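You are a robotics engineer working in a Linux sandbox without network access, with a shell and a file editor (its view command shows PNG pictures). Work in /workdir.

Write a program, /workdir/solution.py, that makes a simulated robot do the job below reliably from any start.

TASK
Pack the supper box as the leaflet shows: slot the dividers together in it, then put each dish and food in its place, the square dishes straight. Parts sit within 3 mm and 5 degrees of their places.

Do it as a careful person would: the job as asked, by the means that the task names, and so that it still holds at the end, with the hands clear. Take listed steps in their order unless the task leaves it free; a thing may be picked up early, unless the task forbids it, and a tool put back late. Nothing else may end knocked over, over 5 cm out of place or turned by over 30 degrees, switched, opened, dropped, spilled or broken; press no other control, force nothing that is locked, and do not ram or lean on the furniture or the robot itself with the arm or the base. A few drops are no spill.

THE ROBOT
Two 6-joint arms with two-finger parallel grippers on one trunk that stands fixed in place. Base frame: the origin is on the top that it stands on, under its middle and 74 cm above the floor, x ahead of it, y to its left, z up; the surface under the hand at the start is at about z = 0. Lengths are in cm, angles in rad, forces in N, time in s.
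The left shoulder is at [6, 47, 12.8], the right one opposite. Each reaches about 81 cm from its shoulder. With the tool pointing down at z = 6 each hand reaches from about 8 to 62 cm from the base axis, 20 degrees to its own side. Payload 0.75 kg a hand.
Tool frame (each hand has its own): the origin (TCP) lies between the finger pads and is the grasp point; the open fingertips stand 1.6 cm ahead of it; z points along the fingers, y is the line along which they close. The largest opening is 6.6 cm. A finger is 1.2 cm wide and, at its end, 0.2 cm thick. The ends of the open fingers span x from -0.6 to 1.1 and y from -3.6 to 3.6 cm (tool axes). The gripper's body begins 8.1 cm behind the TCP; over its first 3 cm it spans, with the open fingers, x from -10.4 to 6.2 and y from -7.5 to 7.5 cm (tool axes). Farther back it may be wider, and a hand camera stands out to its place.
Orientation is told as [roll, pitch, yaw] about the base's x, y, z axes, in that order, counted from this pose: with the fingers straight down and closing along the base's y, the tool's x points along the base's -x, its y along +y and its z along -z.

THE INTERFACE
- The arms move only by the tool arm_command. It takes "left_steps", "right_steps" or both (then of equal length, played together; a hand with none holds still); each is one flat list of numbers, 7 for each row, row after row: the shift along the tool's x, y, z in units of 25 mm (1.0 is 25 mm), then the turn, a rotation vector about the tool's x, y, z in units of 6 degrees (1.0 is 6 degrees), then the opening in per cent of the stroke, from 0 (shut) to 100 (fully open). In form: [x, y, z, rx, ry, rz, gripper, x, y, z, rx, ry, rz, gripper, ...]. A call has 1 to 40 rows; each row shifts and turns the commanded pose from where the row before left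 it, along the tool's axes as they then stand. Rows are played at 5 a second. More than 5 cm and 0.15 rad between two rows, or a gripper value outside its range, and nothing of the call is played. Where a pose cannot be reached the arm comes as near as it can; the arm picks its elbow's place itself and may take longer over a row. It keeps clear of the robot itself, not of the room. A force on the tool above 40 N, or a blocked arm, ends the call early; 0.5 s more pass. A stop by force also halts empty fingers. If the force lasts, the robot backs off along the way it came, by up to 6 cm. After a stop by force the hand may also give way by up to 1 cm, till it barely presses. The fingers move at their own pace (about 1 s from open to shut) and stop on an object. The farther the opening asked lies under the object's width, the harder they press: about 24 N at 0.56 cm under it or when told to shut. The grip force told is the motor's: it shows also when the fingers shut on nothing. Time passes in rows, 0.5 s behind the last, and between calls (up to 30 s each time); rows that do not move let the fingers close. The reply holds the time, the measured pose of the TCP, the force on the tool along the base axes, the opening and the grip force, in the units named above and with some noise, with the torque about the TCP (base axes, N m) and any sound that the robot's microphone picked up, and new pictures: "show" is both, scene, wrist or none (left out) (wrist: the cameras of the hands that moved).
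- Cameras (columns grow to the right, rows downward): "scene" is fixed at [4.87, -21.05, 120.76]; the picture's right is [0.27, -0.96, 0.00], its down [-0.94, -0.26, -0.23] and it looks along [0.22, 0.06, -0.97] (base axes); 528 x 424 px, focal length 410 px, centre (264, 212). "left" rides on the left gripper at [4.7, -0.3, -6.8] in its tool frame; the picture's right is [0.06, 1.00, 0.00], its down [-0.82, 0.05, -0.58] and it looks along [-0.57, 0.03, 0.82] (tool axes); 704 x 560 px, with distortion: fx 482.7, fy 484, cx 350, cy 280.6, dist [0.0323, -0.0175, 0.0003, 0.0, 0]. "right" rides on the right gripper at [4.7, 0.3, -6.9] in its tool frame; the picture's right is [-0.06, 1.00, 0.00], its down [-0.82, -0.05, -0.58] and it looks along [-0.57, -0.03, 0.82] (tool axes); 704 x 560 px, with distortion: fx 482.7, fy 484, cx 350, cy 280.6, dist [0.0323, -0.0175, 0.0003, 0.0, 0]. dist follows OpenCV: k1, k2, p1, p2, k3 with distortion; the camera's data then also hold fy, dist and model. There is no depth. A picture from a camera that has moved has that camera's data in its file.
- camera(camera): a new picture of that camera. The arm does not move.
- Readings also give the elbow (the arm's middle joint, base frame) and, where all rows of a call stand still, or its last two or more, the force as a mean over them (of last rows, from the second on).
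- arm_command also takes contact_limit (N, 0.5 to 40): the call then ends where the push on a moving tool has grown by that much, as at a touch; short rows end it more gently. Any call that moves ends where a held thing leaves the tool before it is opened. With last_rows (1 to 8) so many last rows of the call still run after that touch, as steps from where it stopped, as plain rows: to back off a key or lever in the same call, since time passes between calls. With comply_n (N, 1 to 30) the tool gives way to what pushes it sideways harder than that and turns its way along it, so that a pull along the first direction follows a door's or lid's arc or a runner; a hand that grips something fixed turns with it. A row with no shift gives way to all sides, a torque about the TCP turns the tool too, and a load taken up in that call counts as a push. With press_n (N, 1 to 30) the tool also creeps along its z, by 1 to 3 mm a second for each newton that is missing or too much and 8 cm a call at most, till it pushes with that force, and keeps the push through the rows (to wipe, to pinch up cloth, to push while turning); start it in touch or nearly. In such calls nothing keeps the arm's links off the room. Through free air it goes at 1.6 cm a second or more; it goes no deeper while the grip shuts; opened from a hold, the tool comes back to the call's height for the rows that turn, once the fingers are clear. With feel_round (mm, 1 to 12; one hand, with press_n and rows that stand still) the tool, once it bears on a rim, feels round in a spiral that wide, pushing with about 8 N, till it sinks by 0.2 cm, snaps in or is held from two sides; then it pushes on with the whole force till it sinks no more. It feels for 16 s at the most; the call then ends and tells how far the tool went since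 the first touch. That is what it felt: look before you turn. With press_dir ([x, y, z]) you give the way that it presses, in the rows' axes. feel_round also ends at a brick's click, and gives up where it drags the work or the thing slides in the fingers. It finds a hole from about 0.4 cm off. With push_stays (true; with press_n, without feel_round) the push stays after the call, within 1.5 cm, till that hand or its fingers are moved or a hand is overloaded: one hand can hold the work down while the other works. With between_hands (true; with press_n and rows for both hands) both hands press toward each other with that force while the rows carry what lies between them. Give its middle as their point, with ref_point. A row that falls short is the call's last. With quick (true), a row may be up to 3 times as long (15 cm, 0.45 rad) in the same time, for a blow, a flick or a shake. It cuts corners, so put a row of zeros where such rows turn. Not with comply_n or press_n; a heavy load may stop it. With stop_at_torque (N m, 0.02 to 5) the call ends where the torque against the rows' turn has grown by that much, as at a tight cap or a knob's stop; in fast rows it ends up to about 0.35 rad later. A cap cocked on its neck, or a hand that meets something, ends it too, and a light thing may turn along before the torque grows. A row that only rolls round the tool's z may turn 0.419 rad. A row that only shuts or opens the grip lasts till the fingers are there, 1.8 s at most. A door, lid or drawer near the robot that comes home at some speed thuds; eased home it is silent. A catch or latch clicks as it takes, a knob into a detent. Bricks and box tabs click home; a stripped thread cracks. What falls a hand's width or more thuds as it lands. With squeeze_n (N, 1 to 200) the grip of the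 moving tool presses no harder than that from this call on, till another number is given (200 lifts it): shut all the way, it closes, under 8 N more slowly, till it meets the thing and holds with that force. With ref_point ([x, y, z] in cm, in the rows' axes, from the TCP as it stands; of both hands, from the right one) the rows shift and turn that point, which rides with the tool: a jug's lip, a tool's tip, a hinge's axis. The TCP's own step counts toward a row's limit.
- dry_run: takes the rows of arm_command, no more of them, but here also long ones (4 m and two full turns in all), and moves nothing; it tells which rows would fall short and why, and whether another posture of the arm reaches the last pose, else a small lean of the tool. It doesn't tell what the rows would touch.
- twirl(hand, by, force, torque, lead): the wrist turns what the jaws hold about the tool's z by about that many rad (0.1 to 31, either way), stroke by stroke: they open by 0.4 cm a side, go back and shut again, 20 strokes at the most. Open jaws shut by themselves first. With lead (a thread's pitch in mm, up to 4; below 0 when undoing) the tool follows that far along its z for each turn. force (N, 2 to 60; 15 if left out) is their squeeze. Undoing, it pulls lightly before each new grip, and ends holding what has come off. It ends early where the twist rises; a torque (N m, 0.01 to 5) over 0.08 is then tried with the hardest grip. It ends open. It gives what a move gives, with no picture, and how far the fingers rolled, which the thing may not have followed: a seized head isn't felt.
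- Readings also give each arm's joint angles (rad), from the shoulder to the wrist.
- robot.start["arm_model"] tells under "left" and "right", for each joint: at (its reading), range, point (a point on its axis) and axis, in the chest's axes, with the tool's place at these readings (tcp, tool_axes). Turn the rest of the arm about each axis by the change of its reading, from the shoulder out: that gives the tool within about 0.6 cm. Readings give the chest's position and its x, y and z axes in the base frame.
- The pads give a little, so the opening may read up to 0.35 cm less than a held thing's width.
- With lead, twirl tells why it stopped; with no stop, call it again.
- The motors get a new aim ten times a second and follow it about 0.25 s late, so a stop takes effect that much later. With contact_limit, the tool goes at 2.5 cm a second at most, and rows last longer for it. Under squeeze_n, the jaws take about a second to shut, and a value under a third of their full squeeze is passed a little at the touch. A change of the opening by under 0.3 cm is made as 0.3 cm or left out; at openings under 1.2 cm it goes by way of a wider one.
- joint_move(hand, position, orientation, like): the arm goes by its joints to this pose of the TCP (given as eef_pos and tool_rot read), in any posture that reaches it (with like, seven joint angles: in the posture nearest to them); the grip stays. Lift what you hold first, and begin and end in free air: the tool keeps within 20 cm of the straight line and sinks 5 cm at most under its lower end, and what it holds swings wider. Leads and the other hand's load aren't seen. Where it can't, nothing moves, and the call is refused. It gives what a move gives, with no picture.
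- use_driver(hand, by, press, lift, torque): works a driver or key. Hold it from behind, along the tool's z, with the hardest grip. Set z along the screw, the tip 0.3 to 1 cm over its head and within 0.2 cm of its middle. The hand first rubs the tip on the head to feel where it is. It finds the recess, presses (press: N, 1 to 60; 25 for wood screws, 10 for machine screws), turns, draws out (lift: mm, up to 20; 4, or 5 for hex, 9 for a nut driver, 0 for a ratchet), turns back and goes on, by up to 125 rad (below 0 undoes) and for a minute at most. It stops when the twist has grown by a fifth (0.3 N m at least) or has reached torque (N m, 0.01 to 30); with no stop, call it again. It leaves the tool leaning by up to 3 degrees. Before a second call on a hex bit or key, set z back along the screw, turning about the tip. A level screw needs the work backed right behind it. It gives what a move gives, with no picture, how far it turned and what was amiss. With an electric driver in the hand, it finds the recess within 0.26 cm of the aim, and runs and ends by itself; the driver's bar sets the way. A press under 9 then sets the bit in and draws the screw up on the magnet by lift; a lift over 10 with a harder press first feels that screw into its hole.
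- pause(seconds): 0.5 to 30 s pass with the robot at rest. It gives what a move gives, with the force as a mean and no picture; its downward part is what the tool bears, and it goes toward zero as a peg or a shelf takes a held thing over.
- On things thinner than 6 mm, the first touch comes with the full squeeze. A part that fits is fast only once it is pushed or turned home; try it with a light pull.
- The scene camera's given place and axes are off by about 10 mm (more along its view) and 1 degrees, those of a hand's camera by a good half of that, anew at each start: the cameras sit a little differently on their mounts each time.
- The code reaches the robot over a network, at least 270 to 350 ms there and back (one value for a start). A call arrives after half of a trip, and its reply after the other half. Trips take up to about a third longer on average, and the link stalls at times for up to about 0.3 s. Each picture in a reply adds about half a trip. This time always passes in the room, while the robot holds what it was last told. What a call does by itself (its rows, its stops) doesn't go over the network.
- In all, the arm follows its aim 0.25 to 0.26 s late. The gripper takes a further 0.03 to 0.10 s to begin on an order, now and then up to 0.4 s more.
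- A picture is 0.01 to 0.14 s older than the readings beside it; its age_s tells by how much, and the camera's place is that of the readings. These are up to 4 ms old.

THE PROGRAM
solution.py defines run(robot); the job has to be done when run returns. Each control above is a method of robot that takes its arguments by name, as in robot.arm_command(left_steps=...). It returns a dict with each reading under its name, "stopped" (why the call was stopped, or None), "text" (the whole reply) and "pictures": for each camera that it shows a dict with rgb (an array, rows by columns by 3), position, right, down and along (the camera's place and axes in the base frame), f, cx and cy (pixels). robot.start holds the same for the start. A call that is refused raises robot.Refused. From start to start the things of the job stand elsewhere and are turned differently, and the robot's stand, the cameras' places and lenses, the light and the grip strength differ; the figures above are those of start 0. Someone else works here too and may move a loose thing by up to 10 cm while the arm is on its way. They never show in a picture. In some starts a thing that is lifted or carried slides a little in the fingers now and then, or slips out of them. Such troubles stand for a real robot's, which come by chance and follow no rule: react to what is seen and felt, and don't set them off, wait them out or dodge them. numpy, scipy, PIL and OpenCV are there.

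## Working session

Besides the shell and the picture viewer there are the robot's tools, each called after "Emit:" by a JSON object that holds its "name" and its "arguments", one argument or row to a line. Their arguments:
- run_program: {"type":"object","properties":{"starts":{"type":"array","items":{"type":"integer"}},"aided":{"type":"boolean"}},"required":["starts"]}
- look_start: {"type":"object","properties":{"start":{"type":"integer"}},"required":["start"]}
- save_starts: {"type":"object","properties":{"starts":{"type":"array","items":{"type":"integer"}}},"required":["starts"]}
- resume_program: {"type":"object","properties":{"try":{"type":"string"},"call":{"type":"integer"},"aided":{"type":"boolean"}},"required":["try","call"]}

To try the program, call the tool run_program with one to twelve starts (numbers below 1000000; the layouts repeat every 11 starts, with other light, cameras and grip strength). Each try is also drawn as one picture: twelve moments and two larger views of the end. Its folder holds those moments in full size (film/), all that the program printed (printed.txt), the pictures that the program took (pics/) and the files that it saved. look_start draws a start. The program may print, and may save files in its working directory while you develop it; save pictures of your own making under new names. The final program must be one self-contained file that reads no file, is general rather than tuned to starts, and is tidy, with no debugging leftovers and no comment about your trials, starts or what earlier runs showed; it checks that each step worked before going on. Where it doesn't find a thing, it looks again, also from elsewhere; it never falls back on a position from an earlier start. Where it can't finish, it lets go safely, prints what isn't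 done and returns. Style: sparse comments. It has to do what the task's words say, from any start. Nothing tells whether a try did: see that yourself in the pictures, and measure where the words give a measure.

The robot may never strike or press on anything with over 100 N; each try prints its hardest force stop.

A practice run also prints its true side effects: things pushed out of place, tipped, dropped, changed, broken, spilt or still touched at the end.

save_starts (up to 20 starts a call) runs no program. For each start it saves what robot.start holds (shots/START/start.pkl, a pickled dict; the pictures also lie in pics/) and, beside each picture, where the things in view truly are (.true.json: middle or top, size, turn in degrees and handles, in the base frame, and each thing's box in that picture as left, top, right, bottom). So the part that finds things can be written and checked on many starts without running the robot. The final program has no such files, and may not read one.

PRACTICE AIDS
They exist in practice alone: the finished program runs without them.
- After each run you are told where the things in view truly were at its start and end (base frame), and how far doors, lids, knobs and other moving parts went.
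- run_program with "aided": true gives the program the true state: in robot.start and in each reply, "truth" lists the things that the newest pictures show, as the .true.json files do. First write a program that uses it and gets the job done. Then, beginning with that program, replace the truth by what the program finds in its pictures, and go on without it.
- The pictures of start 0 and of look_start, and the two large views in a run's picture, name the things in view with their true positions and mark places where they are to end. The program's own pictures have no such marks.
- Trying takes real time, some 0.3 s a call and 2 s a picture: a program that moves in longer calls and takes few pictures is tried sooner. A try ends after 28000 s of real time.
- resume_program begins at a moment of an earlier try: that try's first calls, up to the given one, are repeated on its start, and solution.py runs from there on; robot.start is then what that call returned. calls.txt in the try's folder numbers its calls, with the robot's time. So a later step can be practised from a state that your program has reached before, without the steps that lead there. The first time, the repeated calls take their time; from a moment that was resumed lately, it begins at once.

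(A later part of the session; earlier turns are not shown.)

```bash
cd /workdir && ls -la . src dev && wc -l src/*.py && cat src/10_geometry.py src/20_arm.py
```

```text
.:
total 40
drwxr-xr-x  9 agent agent 4096 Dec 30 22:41 .
drwxr-xr-x 22 root  root  4096 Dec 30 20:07 ..
drwxr-xr-x  3 agent agent 4096 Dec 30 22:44 dev
drwxr-xr-x  2 agent agent 4096 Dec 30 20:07 pics
drwxr-xr-x 28 agent agent 4096 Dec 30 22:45 runs
drwxr-xr-x 22 agent agent 4096 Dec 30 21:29 shots
-rw-r--r--  1 agent agent 1715 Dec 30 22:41 solution.py
drwxr-xr-x  2 agent agent 4096 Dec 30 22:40 src
drwxr-xr-x  3 agent agent 4096 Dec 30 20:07 start0
drwxr-xr-x  2 agent agent 4096 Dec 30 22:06 w

dev:
total 104
drwxr-xr-x 3 agent agent  4096 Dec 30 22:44 .
drwxr-xr-x 9 agent agent  4096 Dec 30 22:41 ..
drwxr-xr-x 2 agent agent  4096 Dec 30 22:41 __pycache__
-rw-r--r-- 1 agent agent  2309 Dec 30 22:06 ba1.py
-rw-r--r-- 1 agent agent  1806 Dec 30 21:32 base0.py
-rwxr-xr-x 1 agent agent    49 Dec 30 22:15 build.sh
-rw-r--r-- 1 agent agent   399 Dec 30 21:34 crop.py
-rw-r--r-- 1 agent agent   895 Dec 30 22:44 data.py
-rw-r--r-- 1 agent agent  3373 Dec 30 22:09 fing.py
-rw-r--r-- 1 agent agent  4830 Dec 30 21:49 fit0.py
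-rw-r--r-- 1 agent agent   737 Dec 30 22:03 jit.py
-rw-r--r-- 1 agent agent  3277 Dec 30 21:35 kin.py
-rw-r--r-- 1 agent agent  3755 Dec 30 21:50 model0.py
-rw-r--r-- 1 agent agent   842 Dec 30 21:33 mont.py
-rw-r--r-- 1 agent agent   981 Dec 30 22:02 plot.py
-rw-r--r-- 1 agent agent  1971 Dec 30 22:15 rec.py
-rw-r--r-- 1 agent agent   759 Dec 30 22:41 show.py
-rw-r--r-- 1 agent agent 32745 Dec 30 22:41 sol.py

src:
total 52
drwxr-xr-x 2 agent agent 4096 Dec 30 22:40 .
drwxr-xr-x 9 agent agent 4096 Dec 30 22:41 ..
-rw-r--r-- 1 agent agent 2813 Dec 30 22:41 10_geometry.py
-rw-r--r-- 1 agent agent 8896 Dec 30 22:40 20_arm.py
-rw-r--r-- 1 agent agent 7868 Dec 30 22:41 30_view.py
-rw-r--r-- 1 agent agent 4140 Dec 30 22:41 40_box.py
-rw-r--r-- 1 agent agent 9028 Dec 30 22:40 60_motion.py
  100 src/10_geometry.py
  173 src/20_arm.py
  167 src/30_view.py
   85 src/40_box.py
  177 src/60_motion.py
  702 total
"""Packs the supper box: dividers, then dishes, then foods, as the leaflet shows.

Each arm first calibrates its joints and its camera on the rim of the box. Things are then
found by colour, located by fitting their outlines, and checked after they are put down.
Lengths are in cm, angles in rad, poses are 4 x 4 matrices; the table top is z = 0.
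"""
import itertools
from dataclasses import dataclass, field

import cv2
import numpy as np
from scipy.spatial.transform import Rotation

DEG = np.pi / 180
X, Y, Z = range(3)


class Trouble(Exception):
    """A step did not work out."""


# ---------------------------------------------------------------- geometry

def shift(x=0.0, y=0.0, z=0.0):
    pose = np.eye(4)
    pose[:3, 3] = x, y, z
    return pose


def turn(axis, angle):
    """Rotation about a coordinate axis, for one angle or an array of them."""
    i, j = (axis + 1) % 3, (axis + 2) % 3
    pose = np.zeros(np.shape(angle) + (4, 4))
    pose[..., axis, axis] = pose[..., 3, 3] = 1
    pose[..., i, i] = pose[..., j, j] = np.cos(angle)
    pose[..., j, i] = np.sin(angle)
    pose[..., i, j] = -pose[..., j, i]
    return pose


def motion(step):
    """The pose of a shift and a rotation vector."""
    pose = shift(*step[:3])
    pose[:3, :3] = cv2.Rodrigues(np.array(step[3:], float))[0]
    return pose


def inverse(pose):
    return np.linalg.inv(pose)


def offset(start, end):
    """The shift and rotation vector that lead from start to end, in the axes of start."""
    step = inverse(start) @ end
    return np.r_[step[:3, 3], Rotation.from_matrix(step[:3, :3]).as_rotvec()]


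def moved(pose, points):
    return points @ np.swapaxes(pose[..., :3, :3], -1, -2) + pose[..., None, :3, 3]


def flat(x, y, yaw, z=0.0):
    return shift(x, y, z) @ turn(Z, yaw)


def heading(pose):
    return np.arctan2(pose[1, 0], pose[0, 0])


def lean(pose):
    return np.arccos(np.clip(pose[2, 2], -1, 1))


def length(vectors):
    return np.linalg.norm(vectors, axis=-1)


def unit(vectors):
    return vectors / np.maximum(length(vectors), 1e-9)[..., None]


def grid(*axes):
    return np.array(list(itertools.product(*axes)), float)


def corners(size):
    return grid(*[(-s / 2, s / 2) for s in size])


def robust_fit(misses, start, spread, tolerance, rounds=5):
    """Gauss-Newton with Cauchy weights and a prior of the given widths about zero."""
    values = np.array(start, float)
    for _ in range(rounds):
        errors = misses(values)
        slopes = np.array([misses(values + step) - errors for step in np.diag(spread) * 1e-4]) * 1e4
        weighted = slopes / (tolerance ** 2 + errors ** 2)
        values -= spread * np.linalg.solve(weighted @ slopes.T + np.eye(len(values)),
                                           weighted @ errors + values / spread)
    return values


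# ---------------------------------------------------------------- arm

# The tool frame used here has its origin between the fingertips.
TIP = shift(0.36, 0, 1.55)
UPPER_ARM, FOREARM, WRIST = (5.96, 0, 30.0), 30.0, 19.97
JOINT_LOW = np.array([-2.9, -1.3, 0.42, -1.6, 0.25, -2.95])
JOINT_HIGH = np.array([2.9, 1.16, 2.75, 1.6, 2.1, 2.95])
DEAD_BAND = np.array([0.13, 0.7, 0.4, 0.1, 0.12, 0.06]) * DEG
ROW_UNITS = np.array([2.5] * 3 + [6 * DEG] * 3)
FULL_OPENING = 6.6
PARKED = np.array([0.0, -0.55, 2.0, 0.0, 1.45, 0.0])

# One finger as cross-sections: z, least and most x, inner and outer y from the pad.
FINGER = np.array([[0.0, -0.51, 0.5, 0.0, 0.17], [-5.2, -2.37, 1.52, 0.51, 2.47],
                   [-6.0, -2.7, 2.2, 0.58, 2.6], [-7.2, -3.15, 2.55, 0.65, 2.7]])
# Rail, camera, motor and bracket of the gripper as balls: x, y, z, radius.
GRIPPER = np.array([(-0.4, y, -11.8, 2.6) for y in np.linspace(-5.8, 5.8, 5)]
                   + [(-0.4, y, -8.8, 2.2) for y in (-4.4, -2, 2, 4.4)]
                   + [(4.8, 0, -9.4, 1.4), (2.6, 0, -10.2, 1.2), (-8.2, 0, -14.6, 3.2), (-4.5, 0, -15.5, 2.2),
                      (-0.4, 0, -15.5, 3.4), (-0.4, 0, -19, 3.6), (-0.4, 0, -22, 4.2)])


def links(joints):
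    """Upper arm, forearm and TCP as seen from the shoulder."""
    q = np.moveaxis(joints, -1, 0)
    upper = turn(Z, q[0]) @ turn(Y, q[1])
    fore = upper @ shift(*UPPER_ARM) @ turn(Y, q[2])
    tcp = fore @ shift(z=FOREARM) @ turn(Z, q[3]) @ turn(Y, q[4]) @ turn(Z, q[5]) @ shift(z=WRIST)
    return upper, fore, tcp


def joints_for(tcp):
    wrist = tcp[..., :3, 3] - WRIST * tcp[..., :3, 2]
    upper, crook = np.hypot(UPPER_ARM[0], UPPER_ARM[2]), np.arctan2(UPPER_ARM[0], UPPER_ARM[2])
    bend = np.arccos(np.clip((length(wrist) ** 2 - upper ** 2 - FOREARM ** 2) / (2 * upper * FOREARM), -1, 1))
    waist = np.arctan2(wrist[..., 1], wrist[..., 0])
    shoulder = (np.arctan2(length(wrist[..., :2]), wrist[..., 2]) - crook
                - np.arctan2(FOREARM * np.sin(bend), upper + FOREARM * np.cos(bend)))
    rest = turn(Y, -shoulder - bend - crook) @ turn(Z, -waist) @ tcp
    return np.stack([waist, shoulder, bend + crook, np.arctan2(rest[..., 1, 2], rest[..., 0, 2]),
                     np.arccos(np.clip(rest[..., 2, 2], -1, 1)), np.arctan2(rest[..., 2, 1], -rest[..., 2, 0])], -1)


def within_limits(joints):
    return ((joints > JOINT_LOW) & (joints < JOINT_HIGH)).all(-1)


def pointing(yaw, tilt=0.0):
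    """Fingers down, then tipped about their closing axis toward the heading yaw."""
    return turn(Z, yaw) @ turn(Y, np.pi - tilt)


def finger_points(opening, side, depths):
    x0, x1, y0, y1 = (np.interp(depths, -FINGER[:, 0], column) for column in FINGER.T[1:])
    return np.vstack([np.c_[x, side * (opening / 2 + y), -np.asarray(depths)] for x in (x0, x1) for y in (y0, y1)])


class Arm:
    """One arm with its camera. Its joints have friction, so each is led beyond its goal."""

    def __init__(self, robot, name):
        self.robot, self.name = robot, name
        self.shoulder = shift(6, 47 if name == 'left' else -47, 12.8)
        self.read(robot.start)
        picture = robot.start['pictures'][name]
        camera = shift(*picture['position'])
        camera[:3, :3] = Rotation.from_matrix(np.c_[picture['right'], picture['down'], picture['along']]).as_matrix()
        self.given_mount = inverse(self.tcp @ TIP) @ camera
        self.lens = np.array([[picture['f'], 0, picture['cx']], [0, picture['fy'], picture['cy']], [0, 0, 1]])
        self.size = picture['rgb'].shape[1::-1]
        self.undistortion = cv2.initUndistortRectifyMap(self.lens, np.array(picture['dist'], float), None,
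                                                        self.lens, self.size, cv2.CV_32FC1)
        self.set_errors(np.zeros(18))
        self.aim, self.sag, self.way = self.tcp, np.zeros(6), np.zeros(6)
        self.jaws = self.opening
        self.load = np.zeros((0, 3))

    def set_errors(self, errors):
        """Joint zeros, the stand and the camera mount, six numbers each."""
        self.errors = errors
        self.base = self.shoulder @ motion(errors[6:12])
        self.mount = motion(errors[12:]) @ self.given_mount

    def read(self, reply):
        self.reply = reply
        self.tcp = shift(*reply[self.name + '_eef_pos']) @ np.diag([-1.0, 1, -1, 1])
        self.tcp[:3, :3] = Rotation.from_euler('xyz', reply[self.name + '_tool_rot']).as_matrix() @ self.tcp[:3, :3]
        self.joints = joints_for(inverse(self.shoulder) @ self.tcp)
        self.opening = reply[self.name + '_opening']

    def tool(self, joints=None):
        """Where the fingertips truly are at these readings."""
        return self.base @ links((self.joints if joints is None else joints) + self.errors[:6])[2] @ TIP

    def solve(self, tool):
        return joints_for(inverse(self.base) @ tool @ inverse(TIP)) - self.errors[:6]

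    def balls(self, joints, opening, load=np.zeros((0, 3))):
        """Centres and radii of balls that cover the arm, its fingers and the points of a load."""
        upper, fore, tcp = (self.base @ link for link in links(joints + self.errors[:6]))
        along = np.linspace(0.15, 1, 6)[:, None]
        points = np.vstack([finger_points(opening, side, np.linspace(0, 7.2, 13)) for side in (1, -1)] + [load])
        centres = np.concatenate([moved(tcp @ TIP, np.vstack([points, GRIPPER[:, :3]])),
                                  moved(fore, along * [0, 0, FOREARM]), moved(upper, along * UPPER_ARM)], -2)
        return centres, np.r_[np.zeros(len(points)), GRIPPER[:, 3], np.full(12, 4.5)]

    def play(self, aims, **options):
        """Sends joint aims as rows; tells whether all of them were played."""
        rows = []
        for joints in aims:
            row = np.round(offset(self.aim, self.shoulder @ links(joints)[2]) / ROW_UNITS, 4)
            self.aim = self.aim @ motion(row * ROW_UNITS)
            rows.append([*row.tolist(), round(float(np.clip(self.jaws / FULL_OPENING, 0, 1)) * 100, 1)])
        for first in range(0, len(rows), 40):
            self.read(self.robot.arm_command(**{self.name + '_steps': sum(rows[first:first + 40], [])}, **options))
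            if self.reply['stopped']:
                self.aim, self.way = self.tcp, np.zeros(6)
                return False
        return True

    def aimed(self):
        return joints_for(inverse(self.shoulder) @ self.aim)

    def follow(self, path, pace=3.5, learn=0.0, **options):
        """Goes through the joint positions of path at pace cm a row."""
        aims, here, last = [], self.joints, self.aimed()
        for goal in path:
            self.way = np.where(np.abs(goal - here) > 0.03 * DEG, np.sign(goal - here), self.way)
            here, aim = goal, goal + self.sag + self.way * DEAD_BAND
            steps = np.diff(links(np.linspace(last, aim, 21))[2], axis=0) * 20
            rows = max(length(steps[:, :3, 3]).max() / pace, length(steps[:, :3, :3].reshape(20, 9)).max() / 0.195)
            aims += list(np.linspace(last, aim, int(rows) + 2)[1:])
            last = aim
        done = self.play(aims, **options)
        if done:
            self.sag = np.clip(self.sag + learn * (here - self.joints), -1.6 * DEG, 1.6 * DEG)
        return done

    def line(self, start, end):
        step = offset(start, end)
        parts = int(max(length(step[:3]) / 1.5, length(step[3:]) / 0.1)) + 1
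        return self.solve(np.array([start @ motion(step * k / parts) for k in range(1, parts + 1)]))

    def slide(self, *tools, pace=1.2, learn=0.7, **options):
        """Goes through the tool poses on straight lines."""
        path = np.vstack([self.line(*pair) for pair in zip((self.tool(),) + tools, tools)])
        if np.abs(np.diff(np.vstack([self.joints, path]), axis=0)).max() > 0.6:
            raise Trouble(f'the {self.name} arm has no straight way')
        return self.follow(path, pace, learn, **options)

    def nudge(self, step, rows=1, **options):
        """Shifts the aim as it stands, which leaves the friction in the joints as it is."""
        aims = np.array([shift(*np.multiply(step, k / rows)) @ self.aim for k in range(1, rows + 1)])
        return self.play(joints_for(inverse(self.shoulder) @ aims), **options)

    def settle(self, tool, points, slack, tries=8):
        """Comes down on tool until the points of the tool frame miss by less than slack."""
        for _ in range(tries):
            miss = moved(inverse(tool) @ self.tool(), points) - points
            if (np.abs(miss) < slack).all():
                return True
            self.slide(shift(z=0.4) @ tool, tool, learn=0.5)
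        return False

    def set_jaws(self, opening, squeeze=200):
        self.jaws = opening
        self.play([self.aimed()], squeeze_n=squeeze)

    def picture(self):
        self.play([self.aimed()], show='wrist')
        return View(self, self.reply['pictures'][self.name]['rgb'])
```

```bash
cd /workdir && cat src/30_view.py src/40_box.py
```

```text
# ---------------------------------------------------------------- pictures

BRIGHTER, LESS_RED = np.full(3, 1 / 3), np.array([-1.0, 1, 0])
MAP_CORNER, MAP_SIZE = np.array([-10.0, -78.0]), np.array([92.0, 140.0])


def project(lens, points):
    return points[..., :2] / np.maximum(points[..., 2:], 0.3) * lens.diagonal()[:2] + lens[:2, 2]


def sample(image, pixels):
    pixels = pixels.astype(np.float32)
    return cv2.remap(image, pixels[..., 0], pixels[..., 1], cv2.INTER_LINEAR, borderMode=cv2.BORDER_REPLICATE)


def fill(mask, pixels, value=1):
    cv2.fillConvexPoly(mask, cv2.convexHull(np.clip(np.round(pixels), -9999, 9999).astype(np.int32)), value)


def draw_fingers(mask, lens, tool, opening):
    """Marks the fingers of a gripper whose tool frame is given in the camera's frame."""
    for side, depths in itertools.product((1, -1), ((0, 5.2), (5.2, 7.2))):
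        fill(mask, project(lens, moved(tool, finger_points(opening, side, depths))))


def finger_mask(arm, opening, margin):
    mask = np.zeros(arm.size[::-1], np.uint8)
    draw_fingers(mask, arm.lens, inverse(arm.mount), opening)
    mask[[0, -1]] = mask[:, [0, -1]] = 1
    return cv2.dilate(mask, np.ones((2 * margin + 1,) * 2, np.uint8))


def marked(mask, pixels):
    column, row = np.moveaxis(np.clip(pixels, 0, np.array(mask.shape[::-1]) - 1).astype(int), -1, 0)
    return mask[row, column] > 0


def peak(values):
    """Where each row is highest, between its samples, and how high."""
    rows, best = np.arange(len(values)), values[:, 1:-1].argmax(1) + 1
    before, top, after = (values[rows, best + k] for k in (-1, 0, 1))
    return best + np.clip((before - after) / np.minimum(2 * (before - 2 * top + after), -1e-9), -0.5, 0.5), top


def strokes(segments, spacing):
    """Points and directions along segments (start, end, colour weights of the edge)."""
    points, tangents, weights = [], [], []
    for start, end, weight in segments:
        run = np.subtract(end, start)
        count = int(length(run) / spacing) + 1
        points.append(start + (np.arange(count)[:, None] + 0.5) / count * run)
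        tangents.append(np.tile(unit(run), (count, 1)))
        weights.append(np.tile(weight, (count, 1)))
    return np.vstack(points), np.vstack(tangents), np.vstack(weights)


@dataclass
class Matches:
    """Points of a model and the edges found for them in a picture."""
    lens: np.ndarray
    points: np.ndarray
    pixels: np.ndarray
    normals: np.ndarray
    sought: int

    def misses(self, pose):
        return ((project(self.lens, moved(pose, self.points)) - self.pixels) * self.normals).sum(1)


class View:
    """An undistorted picture of a hand camera."""

    def __init__(self, arm, rgb):
        self.arm, self.joints, self.opening, self.lens = arm, arm.joints, arm.opening, arm.lens
        self.rgb = cv2.remap(rgb, *arm.undistortion, cv2.INTER_CUBIC, borderMode=cv2.BORDER_REPLICATE)
        self.hide()

    @property
    def camera(self):
        return self.arm.tool(self.joints) @ self.arm.mount

    def hide(self, other=None):
        """Masks the camera's own fingers and, if given, the other arm."""
        self.hidden = finger_mask(self.arm, self.opening, 6)
        if other:
            back, mask = inverse(self.camera), np.zeros_like(self.hidden)
            draw_fingers(mask, self.lens, back @ other.tool(), other.opening)
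            centres, radii = other.balls(other.joints, other.opening)
            for centre, radius in zip(moved(back, centres), radii):
                if radius and centre[2] > radius:
                    fill(mask, project(self.lens, centre + corners([1.7 * radius] * 3)))
            self.hidden |= cv2.dilate(mask, np.ones((9, 9), np.uint8))

    def pixels(self, points):
        return project(self.lens, moved(inverse(self.camera), points))

    def sees(self, points):
        return ~marked(self.hidden, self.pixels(points)) & (moved(inverse(self.camera), points)[..., 2] > 3)

    def ground(self, pixels, height):
        camera = self.camera
        rays = np.c_[pixels, np.ones(len(pixels))] @ (camera[:3, :3] @ inverse(self.lens)).T
        return camera[:3, 3] + rays * (height - camera[2, 3]) / np.minimum(rays[:, 2:], -0.05)

    def from_above(self, image, height, cell):
        """The image laid on a level plane, 0 where the plane is not seen."""
        x, y = np.meshgrid(*[start + cell * np.arange(int(size / cell)) for start, size in zip(MAP_CORNER, MAP_SIZE)])
        points = np.dstack([x, y, np.full_like(x, height)])
        return sample(image.astype(np.float32), self.pixels(points)) * self.sees(points)

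    def across(self, pose, points, tangents, reach):
        """Picture lines across the outline of a model, from inside to outside."""
        pixels = project(self.lens, moved(pose, points))
        along = unit(project(self.lens, moved(pose, points + 0.01 * tangents)) - pixels)
        normals = along[:, ::-1] * [1, -1]
        lines = pixels[:, None] + np.arange(-reach, reach + 0.1, 0.5)[:, None] * normals[:, None]
        colours = np.mean([sample(self.rgb.astype(np.float32), lines + k * along[:, None]) for k in (-1.5, 0, 1.5)], 0)
        return pixels, normals, lines, colours

    def match(self, pose, outline, reach, masked=True):
        """Seeks the edges of a model whose pose is given in the camera's frame."""
        points, tangents, weights = outline
        pixels, normals, lines, colours = self.across(pose, points, tangents, reach + 1.5)
        if reach <= 6:
            colours = 255 * (colours / 255) ** 2.2
        signal = (colours * weights[:, None]).sum(2)
        rise = signal[:, 4:] - signal[:, :-4]
        ahead = moved(pose, points)[:, 2] > 2
        sought = ahead & (pixels > 5).all(1) & (pixels < np.subtract(self.arm.size, 6)).all(1)
        if masked:
            rise[marked(self.hidden, lines[:, 2:-2])] = 0
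            sought &= ~marked(self.hidden, pixels)
        place, strength = peak(rise)
        good = sought & (strength > (2.5 if reach <= 6 else 8))
        found = pixels + (place[:, None] / 2 - reach - 0.5) * normals
        return Matches(self.lens, points[good], found[good], normals[good], sought.sum())


def refine(pose, spread, reaches, eyes, seek, centre=None):
    """Fits a pose to edges. eyes are (view, camera pose), spread the prior's widths in the pose's axes.

    Returns the pose and the share of the sought points that lie on an edge."""
    spread, centre = np.maximum(spread, 1e-5), pose if centre is None else centre
    backs, step = [inverse(camera) @ centre for _, camera in eyes], offset(centre, pose)
    for reach in reaches:
        matches = [seek(view, back @ motion(step), reach) for (view, _), back in zip(eyes, backs)]
        step = robust_fit(lambda v: np.concatenate([m.misses(b @ motion(v)) for m, b in zip(matches, backs)]),
                          step, spread, max(reach / 4, 0.8))
    pose = centre @ motion(step)
    close = sum((np.abs(m.misses(back @ motion(step))) < 1.6).sum() for m, back in zip(matches, backs))
    return pose, close / max(sum(m.sought for m in matches), 20), matches


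def best_rectangle(chart, cell, size, rim, steps):
    """The level pose at which a rectangle is most filled, and its surround least, in a chart."""
    radius = int((length(np.array(size)) / 2 + rim) / cell)
    points = np.dstack(np.meshgrid(*[np.arange(-radius, radius + 1) * cell] * 2))
    best = -np.inf, None
    for yaw in np.arange(steps) * np.pi / steps:
        beyond = (np.abs(points @ turn(Z, yaw)[:2, :2]) - np.array(size) / 2).max(2)
        kernel = np.where(beyond < 0, 1, -1.0 * (beyond < rim)).astype(np.float32)
        _, score, _, place = cv2.minMaxLoc(cv2.filter2D(chart, -1, kernel, borderType=cv2.BORDER_CONSTANT))
        if score > best[0]:
            best = score, flat(*(MAP_CORNER + cell * np.array(place)), yaw)
    return best[1]


# ---------------------------------------------------------------- box and calibration

BOX_INSIDE, BOX_OUTSIDE, BOX_HEIGHT, BOX_FLOOR = (27.0, 18.0), (28.2, 19.2), 4.4, 0.6
BOX_RIM = grid(np.linspace(-13.5, 13.5, 7), (-9, 9), [BOX_HEIGHT])
BOX_RIM = np.vstack([BOX_RIM, grid((-13.5, 13.5), np.linspace(-4.5, 4.5, 3), [BOX_HEIGHT])])
ERROR_SPREAD = np.r_[np.array([1, 1, 1, 3, 3, 3]) * DEG, [0.5] * 3, [0.5 * DEG] * 3, [0.6] * 3, [0.8 * DEG] * 3]


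def match_box(view, pose, reach):
    """The red-to-black inner edge of the rim and, close up, the outer edge against the table."""
    eye, segments = inverse(pose)[:3, 3], []
    for side in range(4):
        spin = turn(Z, side * np.pi / 2)
        far, wide = (13.51, 9.0) if side % 2 == 0 else (9.0, 13.51)
        outside = spin[:3, 0] @ eye > far
        lines = [(far + 0.03, 4.38, LESS_RED) if outside else (far, 4.29, LESS_RED)]
        if reach < 10 and spin[:3, 0] @ eye < far + 0.5:
            lines.append((far + 0.585, 4.38, BRIGHTER))
        segments += [(*moved(spin, np.array([[x, wide - 0.5, z], [x, 0.5 - wide, z]])), tone) for x, z, tone in lines]
    return view.match(pose, strokes(segments, 0.6), reach)


def spot_box(views):
    charts = [view.from_above(np.where(view.rgb[..., 0] > 2.0 * view.rgb[..., 1] + 10, 1, -0.6), BOX_HEIGHT, 0.5)
              for view in views]
    if max((chart > 0).sum() for chart in charts) < 500:
        return None
    return best_rectangle(max(charts, key=lambda chart: (chart > 0).sum()), 0.5, BOX_INSIDE, 3, 60)


def match_fingers(view, pose, reach):
    segments = []
    for side in (1, -1):
        chain = (np.array([[-2.13, 0.45, -4.55], [-0.51, 0, 0], [0.5, 0, 0], [0.5, 0.168, 0], [1.0, 1.3, -2.55]])
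                 + [0, view.opening / 2, 0]) * [1, side, 1]
        for start, end in (chain[0:2], chain[1:3], chain[3:5]):
            start, end = start + 0.12 * unit(end - start), end + 0.12 * unit(start - end)
            segments.append((start, end, BRIGHTER) if side > 0 else (end, start, BRIGHTER))
    return view.match(pose, strokes(segments, 0.1), reach, masked=False)


def measure_fingers(views):
    """Matches the outline of the open fingers in the mean of pictures with various backgrounds."""
    arm = views[0].arm
    blend = View(arm, views[0].rgb)
    blend.rgb, blend.opening = np.mean([view.rgb for view in views], 0), views[0].opening
    pose, share, matches = refine(np.eye(4), ERROR_SPREAD[12:] * [1, 1, 1, 2, 2, 2], (70, 45, 25, 12, 6, 3, 3),
                                  [(blend, arm.given_mount)], match_fingers)
    if share < 0.6:
        raise Trouble(f'the {arm.name} camera does not show its fingers')
    arm.set_errors(np.r_[arm.errors[:12], offset(pose, np.eye(4))])
    return matches[0]


def adjust(arms, box, sightings, fingers):
    """Finds the arms' errors and the box's pose that explain all sightings (view, matches) of the rim."""
    spread = np.r_[np.tile(ERROR_SPREAD, len(arms)), 20, 20, 1]

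    def misses(values):
        for arm, errors in zip(arms, values[:-3].reshape(-1, 18)):
            arm.set_errors(errors)
        pose = box @ flat(*values[-3:])
        return np.concatenate([matches.misses(inverse(view.camera) @ pose) for view, matches in sightings]
                              + [fingers[arm].misses(inverse(arm.mount)) for arm in arms])

    values = np.concatenate([arm.errors for arm in arms] + [np.zeros(3)])
    for tolerance in (30, 6, 1.5):
        values = robust_fit(misses, values, spread, tolerance, 3)
    misses(values)
    return box @ flat(*values[-3:])


def sight_box(view, box):
    """Matches the rim in one picture without trusting the camera's pose."""
    spread, eyes = [4, 4, 4, 0.1, 0.1, 0.1], [(view, view.camera)]
    for fresh in (False, True):
        start = spot_box([view]) if fresh else box
        if start is not None:
            start = start @ turn(Z, np.pi * (start[:2, 0] @ box[:2, 0] < 0))
            _, share, matches = refine(start, spread, (45, 25, 12, 6, 3, 3), eyes, match_box)
            if share > 0.8 and len(matches[0].points) > 90:
                return view, matches[0]
    return None
```

```bash
cd /workdir && cat src/60_motion.py solution.py dev/rec.py dev/show.py dev/data.py dev/build.sh
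```

```text
# ---------------------------------------------------------------- moving about

TRAVEL_HEIGHT = 7.0
POLE = [(shift(z=60), np.array([2.5, 2.5, 60])), (shift(z=2), np.array([4.5, 4.5, 2.5]))]
BACK_OF_TABLE = (shift(66, 0, 14), np.array([17, 90, 14]))


def distance_to(blocks, centres, radii):
    """The least distance of each set of balls from the blocks (pose, half sizes)."""
    least = np.full(centres.shape[:-2], np.inf)
    for pose, half in blocks:
        beyond = np.abs(moved(inverse(pose), centres)) - half
        least = np.minimum(least, (length(np.maximum(beyond, 0)) + np.minimum(beyond.max(-1), 0) - radii).min(-1))
    return least


def blocked(blocks, eyes, points):
    """For each eye and point, whether a block lies between them."""
    hit = np.zeros(np.broadcast_shapes(eyes.shape, points.shape)[:-1], bool)
    for pose, half in blocks:
        start, end = moved(inverse(pose), eyes), moved(inverse(pose), points)
        times = (np.array([-half, half]).reshape(2, *[1] * hit.ndim, 3) - start) / (end - start + 1e-9)
        hit |= times.min(0).max(-1) < np.minimum(times.max(0).min(-1), 0.995)
    return hit


class Cell:
    """The two arms and what stands in their way."""

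    def __init__(self, robot):
        self.arms = [Arm(robot, 'left'), Arm(robot, 'right')]
        self.random = np.random.default_rng(0)
        self.furniture = [BACK_OF_TABLE]
        self.box = None

    def other(self, arm):
        return self.arms[arm is self.arms[0]]

    def room(self, arm, joints, opening=None, load=None, floor=TRAVEL_HEIGHT, mate=None):
        """How far the arm is, at these joints, from the floor level, the furniture and the other arm."""
        centres, radii = arm.balls(joints, arm.opening if opening is None else opening,
                                   arm.load if load is None else load)
        other = self.other(arm)
        stands = [(a.shoulder @ shift(z=-5), np.array([5.5, 5.5, 8])) for a in self.arms]
        room = np.minimum(distance_to(self.furniture + POLE, centres, radii) - 1.5,
                          distance_to(stands, centres[..., :-6, :], radii[:-6]) - 1)
        for centre, radius in zip(*other.balls(other.joints if mate is None else mate, other.opening, other.load)):
            if radius:
                room = np.minimum(room, (length(centres - centre) - radii).min(-1) - radius - 2)
        return np.minimum(room, (centres[..., 2] - radii).min(-1) - floor)

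    def route(self, arm, goal):
        """Joint positions that lead to goal through free air, or None."""
        def folded(joints, share):
            return joints + share * (PARKED - joints) * [0, 1, 1, 1, 1, 0]

        start = arm.joints
        needed = min(0, self.room(arm, np.array([start, goal])).min() - 0.2)
        middle = (start + goal) / 2
        ways = [[]] + [[folded(middle, share)] for share in (0.15, 0.3, 0.6)]
        ways += [[folded(start, share), folded(goal, share)] for share in (0.2, 0.5, 1)]
        ways += [[middle + self.random.normal(0, 0.45, 6) * [1, 0.6, 0.6, 1, 1, 2]] for _ in range(40)]
        for way in ways:
            stops = [start, *way, goal]
            joints = np.vstack([np.linspace(a, b, int(np.abs(b - a).max() / 0.07) + 4)
                                for a, b in zip(stops, stops[1:])])
            if within_limits(np.array(stops[1:])).all() and self.room(arm, joints).min() > needed:
                return stops[1:]
        return None

    def travel(self, arm, goal):
        way = self.route(arm, goal)
        if way is None and self.park(self.other(arm)):
            way = self.route(arm, goal)
        if way is None:
            raise Trouble(f'the {arm.name} arm has no free way')
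        if not arm.follow(way, 2.5 if len(arm.load) else 4.0):
            raise Trouble(f'the {arm.name} arm was stopped on its way ({arm.reply["stopped"]})')

    def park(self, arm):
        """Folds an empty arm away; tells whether it moved."""
        way = None if len(arm.load) or np.abs(arm.joints - PARKED).max() < 0.1 else self.route(arm, PARKED)
        return way is not None and arm.follow(way, 4.0)

    def viewpoints(self, arm, points, distance, elevation, blocks=(), count=1500):
        """Random free joint positions that aim the camera at the points, with the share of them seen."""
        azimuth, roll = self.random.uniform(-np.pi, np.pi, (2, count))
        cameras = (shift(*points.mean(0)) @ turn(Z, azimuth)
                   @ turn(Y, np.pi / 2 + self.random.uniform(*elevation, count) * DEG) @ turn(Z, roll))
        cameras[:, :3, 3] -= self.random.uniform(*distance, (count, 1)) * cameras[:, :3, 2]
        cameras = cameras @ turn(X, -self.random.uniform(0.02, 0.25, count))
        joints = arm.solve(cameras @ inverse(arm.mount))
        joints, cameras = joints[within_limits(joints)], cameras[within_limits(joints)]
        seen = ~marked(finger_mask(arm, arm.opening, 20), project(arm.lens, moved(inverse(cameras), points)))
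        seen &= ~blocked([*blocks, *self.furniture, *POLE], cameras[:, None, :3, 3], points[None])
        other = self.other(arm)
        for centre, radius in zip(*other.balls(other.joints, other.opening)):
            if radius:
                rays = points - cameras[:, None, :3, 3]
                part = np.clip(((centre - cameras[:, None, :3, 3]) * rays).sum(2) / (rays ** 2).sum(2), 0, 1)
                seen &= length(cameras[:, None, :3, 3] + part[..., None] * rays - centre) > radius + 0.5
        return joints, cameras, seen.mean(1)

    def snap(self, arm):
        view = arm.picture()
        view.hide(self.other(arm))
        return view

    def look(self, arms, points, distance, elevation, blocks=(), liking=None):
        """Takes a picture of the points with whichever of the arms does it best."""
        choices = []
        for arm in arms:
            joints, cameras, seen = self.viewpoints(arm, points, distance, elevation, blocks)
            costs = 10 * (1 - seen) + 0.25 * length(joints - arm.joints) - (liking(cameras) if liking else 0)
            order = np.argsort(costs)[:120]
            order = order[(self.room(arm, joints[order]) > 0.5) & (seen[order] > 0.4)]
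            choices += [(costs[k], arm, joints[k]) for k in order[:4]]
        for _, arm, joints in sorted(choices, key=lambda choice: choice[0]):
            if self.route(arm, joints):
                self.travel(arm, joints)
                return self.snap(arm)
        return None

    def survey(self, arm):
        """Pictures of the arm's side of the table from high up."""
        side = np.sign(arm.shoulder[1, 3])
        views = []
        for x, y in ((18, 42), (50, 45), (52, 12), (32, 2), (14, 16)):
            area = np.array([x, side * y, 0]) + grid((-10, 0, 10), (-10, 0, 10), [0])
            views.append(self.look([arm], area, (48, 56), (50, 90), liking=lambda cameras: cameras[:, 2, 3] / 8))
        return [view for view in views if view]

    def calibration_poses(self, arm, count):
        """Views of the box that differ as much as can be, in a short order."""
        joints, _, seen = self.viewpoints(arm, moved(self.box, BOX_RIM), (24, 48), (38, 90), count=5000)
        joints = joints[np.argsort(-seen)[:max((seen > 0.7).sum(), 60)][:400]]
        joints = joints[self.room(arm, joints) > 3]
        if len(joints) < count:
            raise Trouble(f'the {arm.name} arm cannot look at the box')
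        scaled = joints * [3, 1.5, 1.5, 1, 1, 0.6]
        chosen = [0]
        while len(chosen) < count:
            chosen.append(length(scaled[:, None] - scaled[chosen]).min(1).argmax())
        poses, rest = [arm.joints], list(joints[chosen])
        while rest:
            poses.append(rest.pop(length(np.array(rest) - poses[-1]).argmin()))
        return poses[1:]

    def calibrate(self):
        """Calibrates both arms on the box and returns the pictures taken."""
        surveys, fingers, sightings = {}, {}, []
        for arm in self.arms:
            self.park(self.other(arm))
            surveys[arm] = self.survey(arm)
            fingers[arm] = measure_fingers(surveys[arm])
            for view in surveys[arm]:
                view.hide(self.other(arm))
        self.box = spot_box(sum(surveys.values(), []))
        if self.box is None:
            raise Trouble('the box was not found')
        for arm in self.arms[::-1]:
            self.park(self.other(arm))
            views = []
            for joints in self.calibration_poses(arm, 10):
                self.travel(arm, joints)
                views.append(self.snap(arm))
                sighting = sight_box(views[-1], self.box)
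                if sighting:
                    sightings.append(sighting)
                    self.box = adjust([arm], self.box, [s for s in sightings if s[0].arm is arm], fingers)
            surveys[arm] += views
            fingers[arm] = measure_fingers(surveys[arm])
        self.box = adjust(self.arms, self.box, sightings, fingers)
        self.sightings = sightings
        return sum(surveys.values(), [])

import sys; sys.path.insert(0,'/workdir/dev')
from sol import *
from rec import Rec
import pickle
def run(robot):
    robot=Rec(robot); c=Cell(robot); things={}
    def note():
        for t in robot.last.get('truth') or []: things[t['name'],tuple(np.round(t['centre']))]=t
    snap=c.snap
    def s2(arm): v=snap(arm); note(); return v
    c.snap=s2; note()
    views=c.calibrate(); out=[('cal',v) for v in views]
    print('box',np.round(c.box[:2,3],2),round(heading(c.box)/DEG,1),len(c.sightings),robot.n,np.round([np.median(np.abs(m.misses(inverse(v.camera)@c.box))) for v,m in c.sightings],1).max())
    L=robot.truth['leaflet']; c.furniture=[(flat(*L['centre'][:2],L['yaw']*DEG,13),np.array([21,9.7,13.5])),(shift(72,-50,12),np.array([6,12,12])),(shift(70,40,5),np.array([6,10,5]))]
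    try:
      for (name,_),t in sorted(things.items(),key=lambda k:k[1]['centre'][1]):
        if any(w in name for w in('jar','bottle','leaflet','board','box','divider')) and 'rack' not in name: continue
        big='rack' in name; P=np.array(t['centre'])+corners([12,20,3] if big else [5,5,3])
        arm=c.arms[int(t['centre'][1]<0)]; c.park(c.other(arm))
        v=c.look([arm],P,(30,36) if big else(20,24),(70,90))
        if v is None: v=c.look(c.arms,P,(22,34),(45,90))
        if v is None: print('no view',name); continue
        out.append((name,v)); d=v.camera[:3,2]
        v=c.look([arm],P,(26,34) if big else(20,26),(40,60),liking=lambda C:-2*C[:,:3,2]@d)
        if v: out.append((name,v))
    finally:
      pickle.dump(dict(errors=[a.errors for a in c.arms],box=c.box,things=list(things.values()),views=[(n,v.arm.name,v.joints,v.opening,v.rgb,np.packbits(v.hidden)) for n,v in out]),open('views.pkl','wb'))
"""dev wrapper: records calls and replies"""
import pickle, numpy as np, cv2, time, os
def pack(r):
    r=dict(r); r['pictures']={k:{**p,'rgb':cv2.imencode('.png',p['rgb'])[1]} for k,p in (r.get('pictures') or {}).items()}; return r
def unpack(r):
    r=dict(r); r['pictures']={k:{**p,'rgb':cv2.imdecode(p['rgb'],1)} for k,p in r['pictures'].items()}; return r
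class Rec:
    def __init__(s,robot,name='rec.pkl'):
        s.robot=robot; s.start=robot.start; s.Refused=robot.Refused; s.f=open(name,'wb'); s.n=0; s.truth={}; s.note(robot.start)
        pickle.dump(('start',{},pack(robot.start)),s.f)
    def note(s,r):
        s.last=r
        for t in r.get('truth') or []: s.truth[t['name']]=t
    def __getattr__(s,name):
        if name.startswith('__'): raise AttributeError(name)
        def call(**k):
            r=getattr(s.robot,name)(**k); s.n+=1; s.note(r); pickle.dump((name,k,pack(r)),s.f); s.f.flush(); return r
        return call
def load(path):
    out=[]
    with open(path,'rb') as f:
        while True:
            try: out.append(pickle.load(f))
            except (EOFError,pickle.UnpicklingError): return out
class End(BaseException): pass
class Replay:
    class Refused(Exception): pass
    def __init__(s,path,strict=True):
        s.L=load(path); s.start=unpack(s.L[0][2]); s.n=0; s.strict=strict; s.truth={}; s.note(s.start)
    note=Rec.note
    def __getattr__(s,name):
        if name.startswith('__'): raise AttributeError(name)
        def call(**k):
            s.n+=1
            if s.n>=len(s.L): raise End('end of record')
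            nm,kk,r=s.L[s.n]
            if nm!=name or set(kk)!=set(k): raise End(f'diverged at {s.n}: {name} {list(k)} vs {nm} {list(kk)}')
            if s.strict:
                for a in k:
                    if a.endswith('_steps') and (len(k[a])!=len(kk[a]) or np.abs(np.array(k[a])-kk[a]).max()>.15): raise End(f'rows differ at {s.n}')
            r=unpack(r); s.note(r); return r
        return call
import cv2,numpy as np,sol
from mont import mont
def base(view,gamma=.8,mask=True):
    im=(255*(np.asarray(view.rgb)[...,::-1]/255.)**gamma).astype(np.uint8).copy()
    if mask: cv2.drawContours(im,cv2.findContours(view.hidden,cv2.RETR_LIST,1)[0],-1,(255,0,255),1)
    return im
def dots(im,uv,c,r=1):
    for u in uv:
        if np.abs(u).max()<5000: cv2.circle(im,tuple(np.round(u*4).astype(int)),r*4,c,-1,cv2.LINE_AA,2)
    return im
def matches(im,m,pose):
    e=np.abs(m.misses(pose)); dots(im,sol.project(m.lens,sol.moved(pose,m.points)),(255,255,0)); dots(im,m.pixels[e<1.6],(0,255,0)); return dots(im,m.pixels[e>=1.6],(255,0,0))
def text(im,s,y=16):
    cv2.putText(im,s,(4,y),0,.55,(0,0,0),3); cv2.putText(im,s,(4,y),0,.55,(0,255,255),1); return im
import sys; sys.path.insert(0,'/workdir/dev')
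import sol; from sol import *
import pickle,glob,show,time
from mont import mont
np.set_printoptions(precision=2,suppress=True,linewidth=200)
def cell(st):
    class R: start=pickle.load(open(f'/workdir/shots/{st}/start.pkl','rb'))
    return Cell(R)
def load(st):
    D=pickle.load(open(sorted(glob.glob(f'/workdir/runs/*_start{st}/views.pkl'))[-1],'rb')); c=cell(st); c.box=D['box']; V=[]
    for a,e in zip(c.arms,D['errors']): a.set_errors(e)
    for n,h,q,op,rgb,hid in D['views']:
        v=View.__new__(View); v.arm=c.arms[h=='right']; v.joints=q; v.opening=op; v.lens=v.arm.lens; v.rgb=rgb; v.hidden=np.unpackbits(hid).reshape(rgb.shape[:2]); v.name=n; V.append(v)
    B=[t for t in D['things'] if 'box' in t['name']][0]; d=c.box[:2,3]-B['centre'][:2]
    for t in D['things']: t['p']=np.array(t['centre'])+[*d,0]
    return c,V,D['things']
#!/bin/sh
cd /workdir; cat src/*.py > dev/sol.py
```

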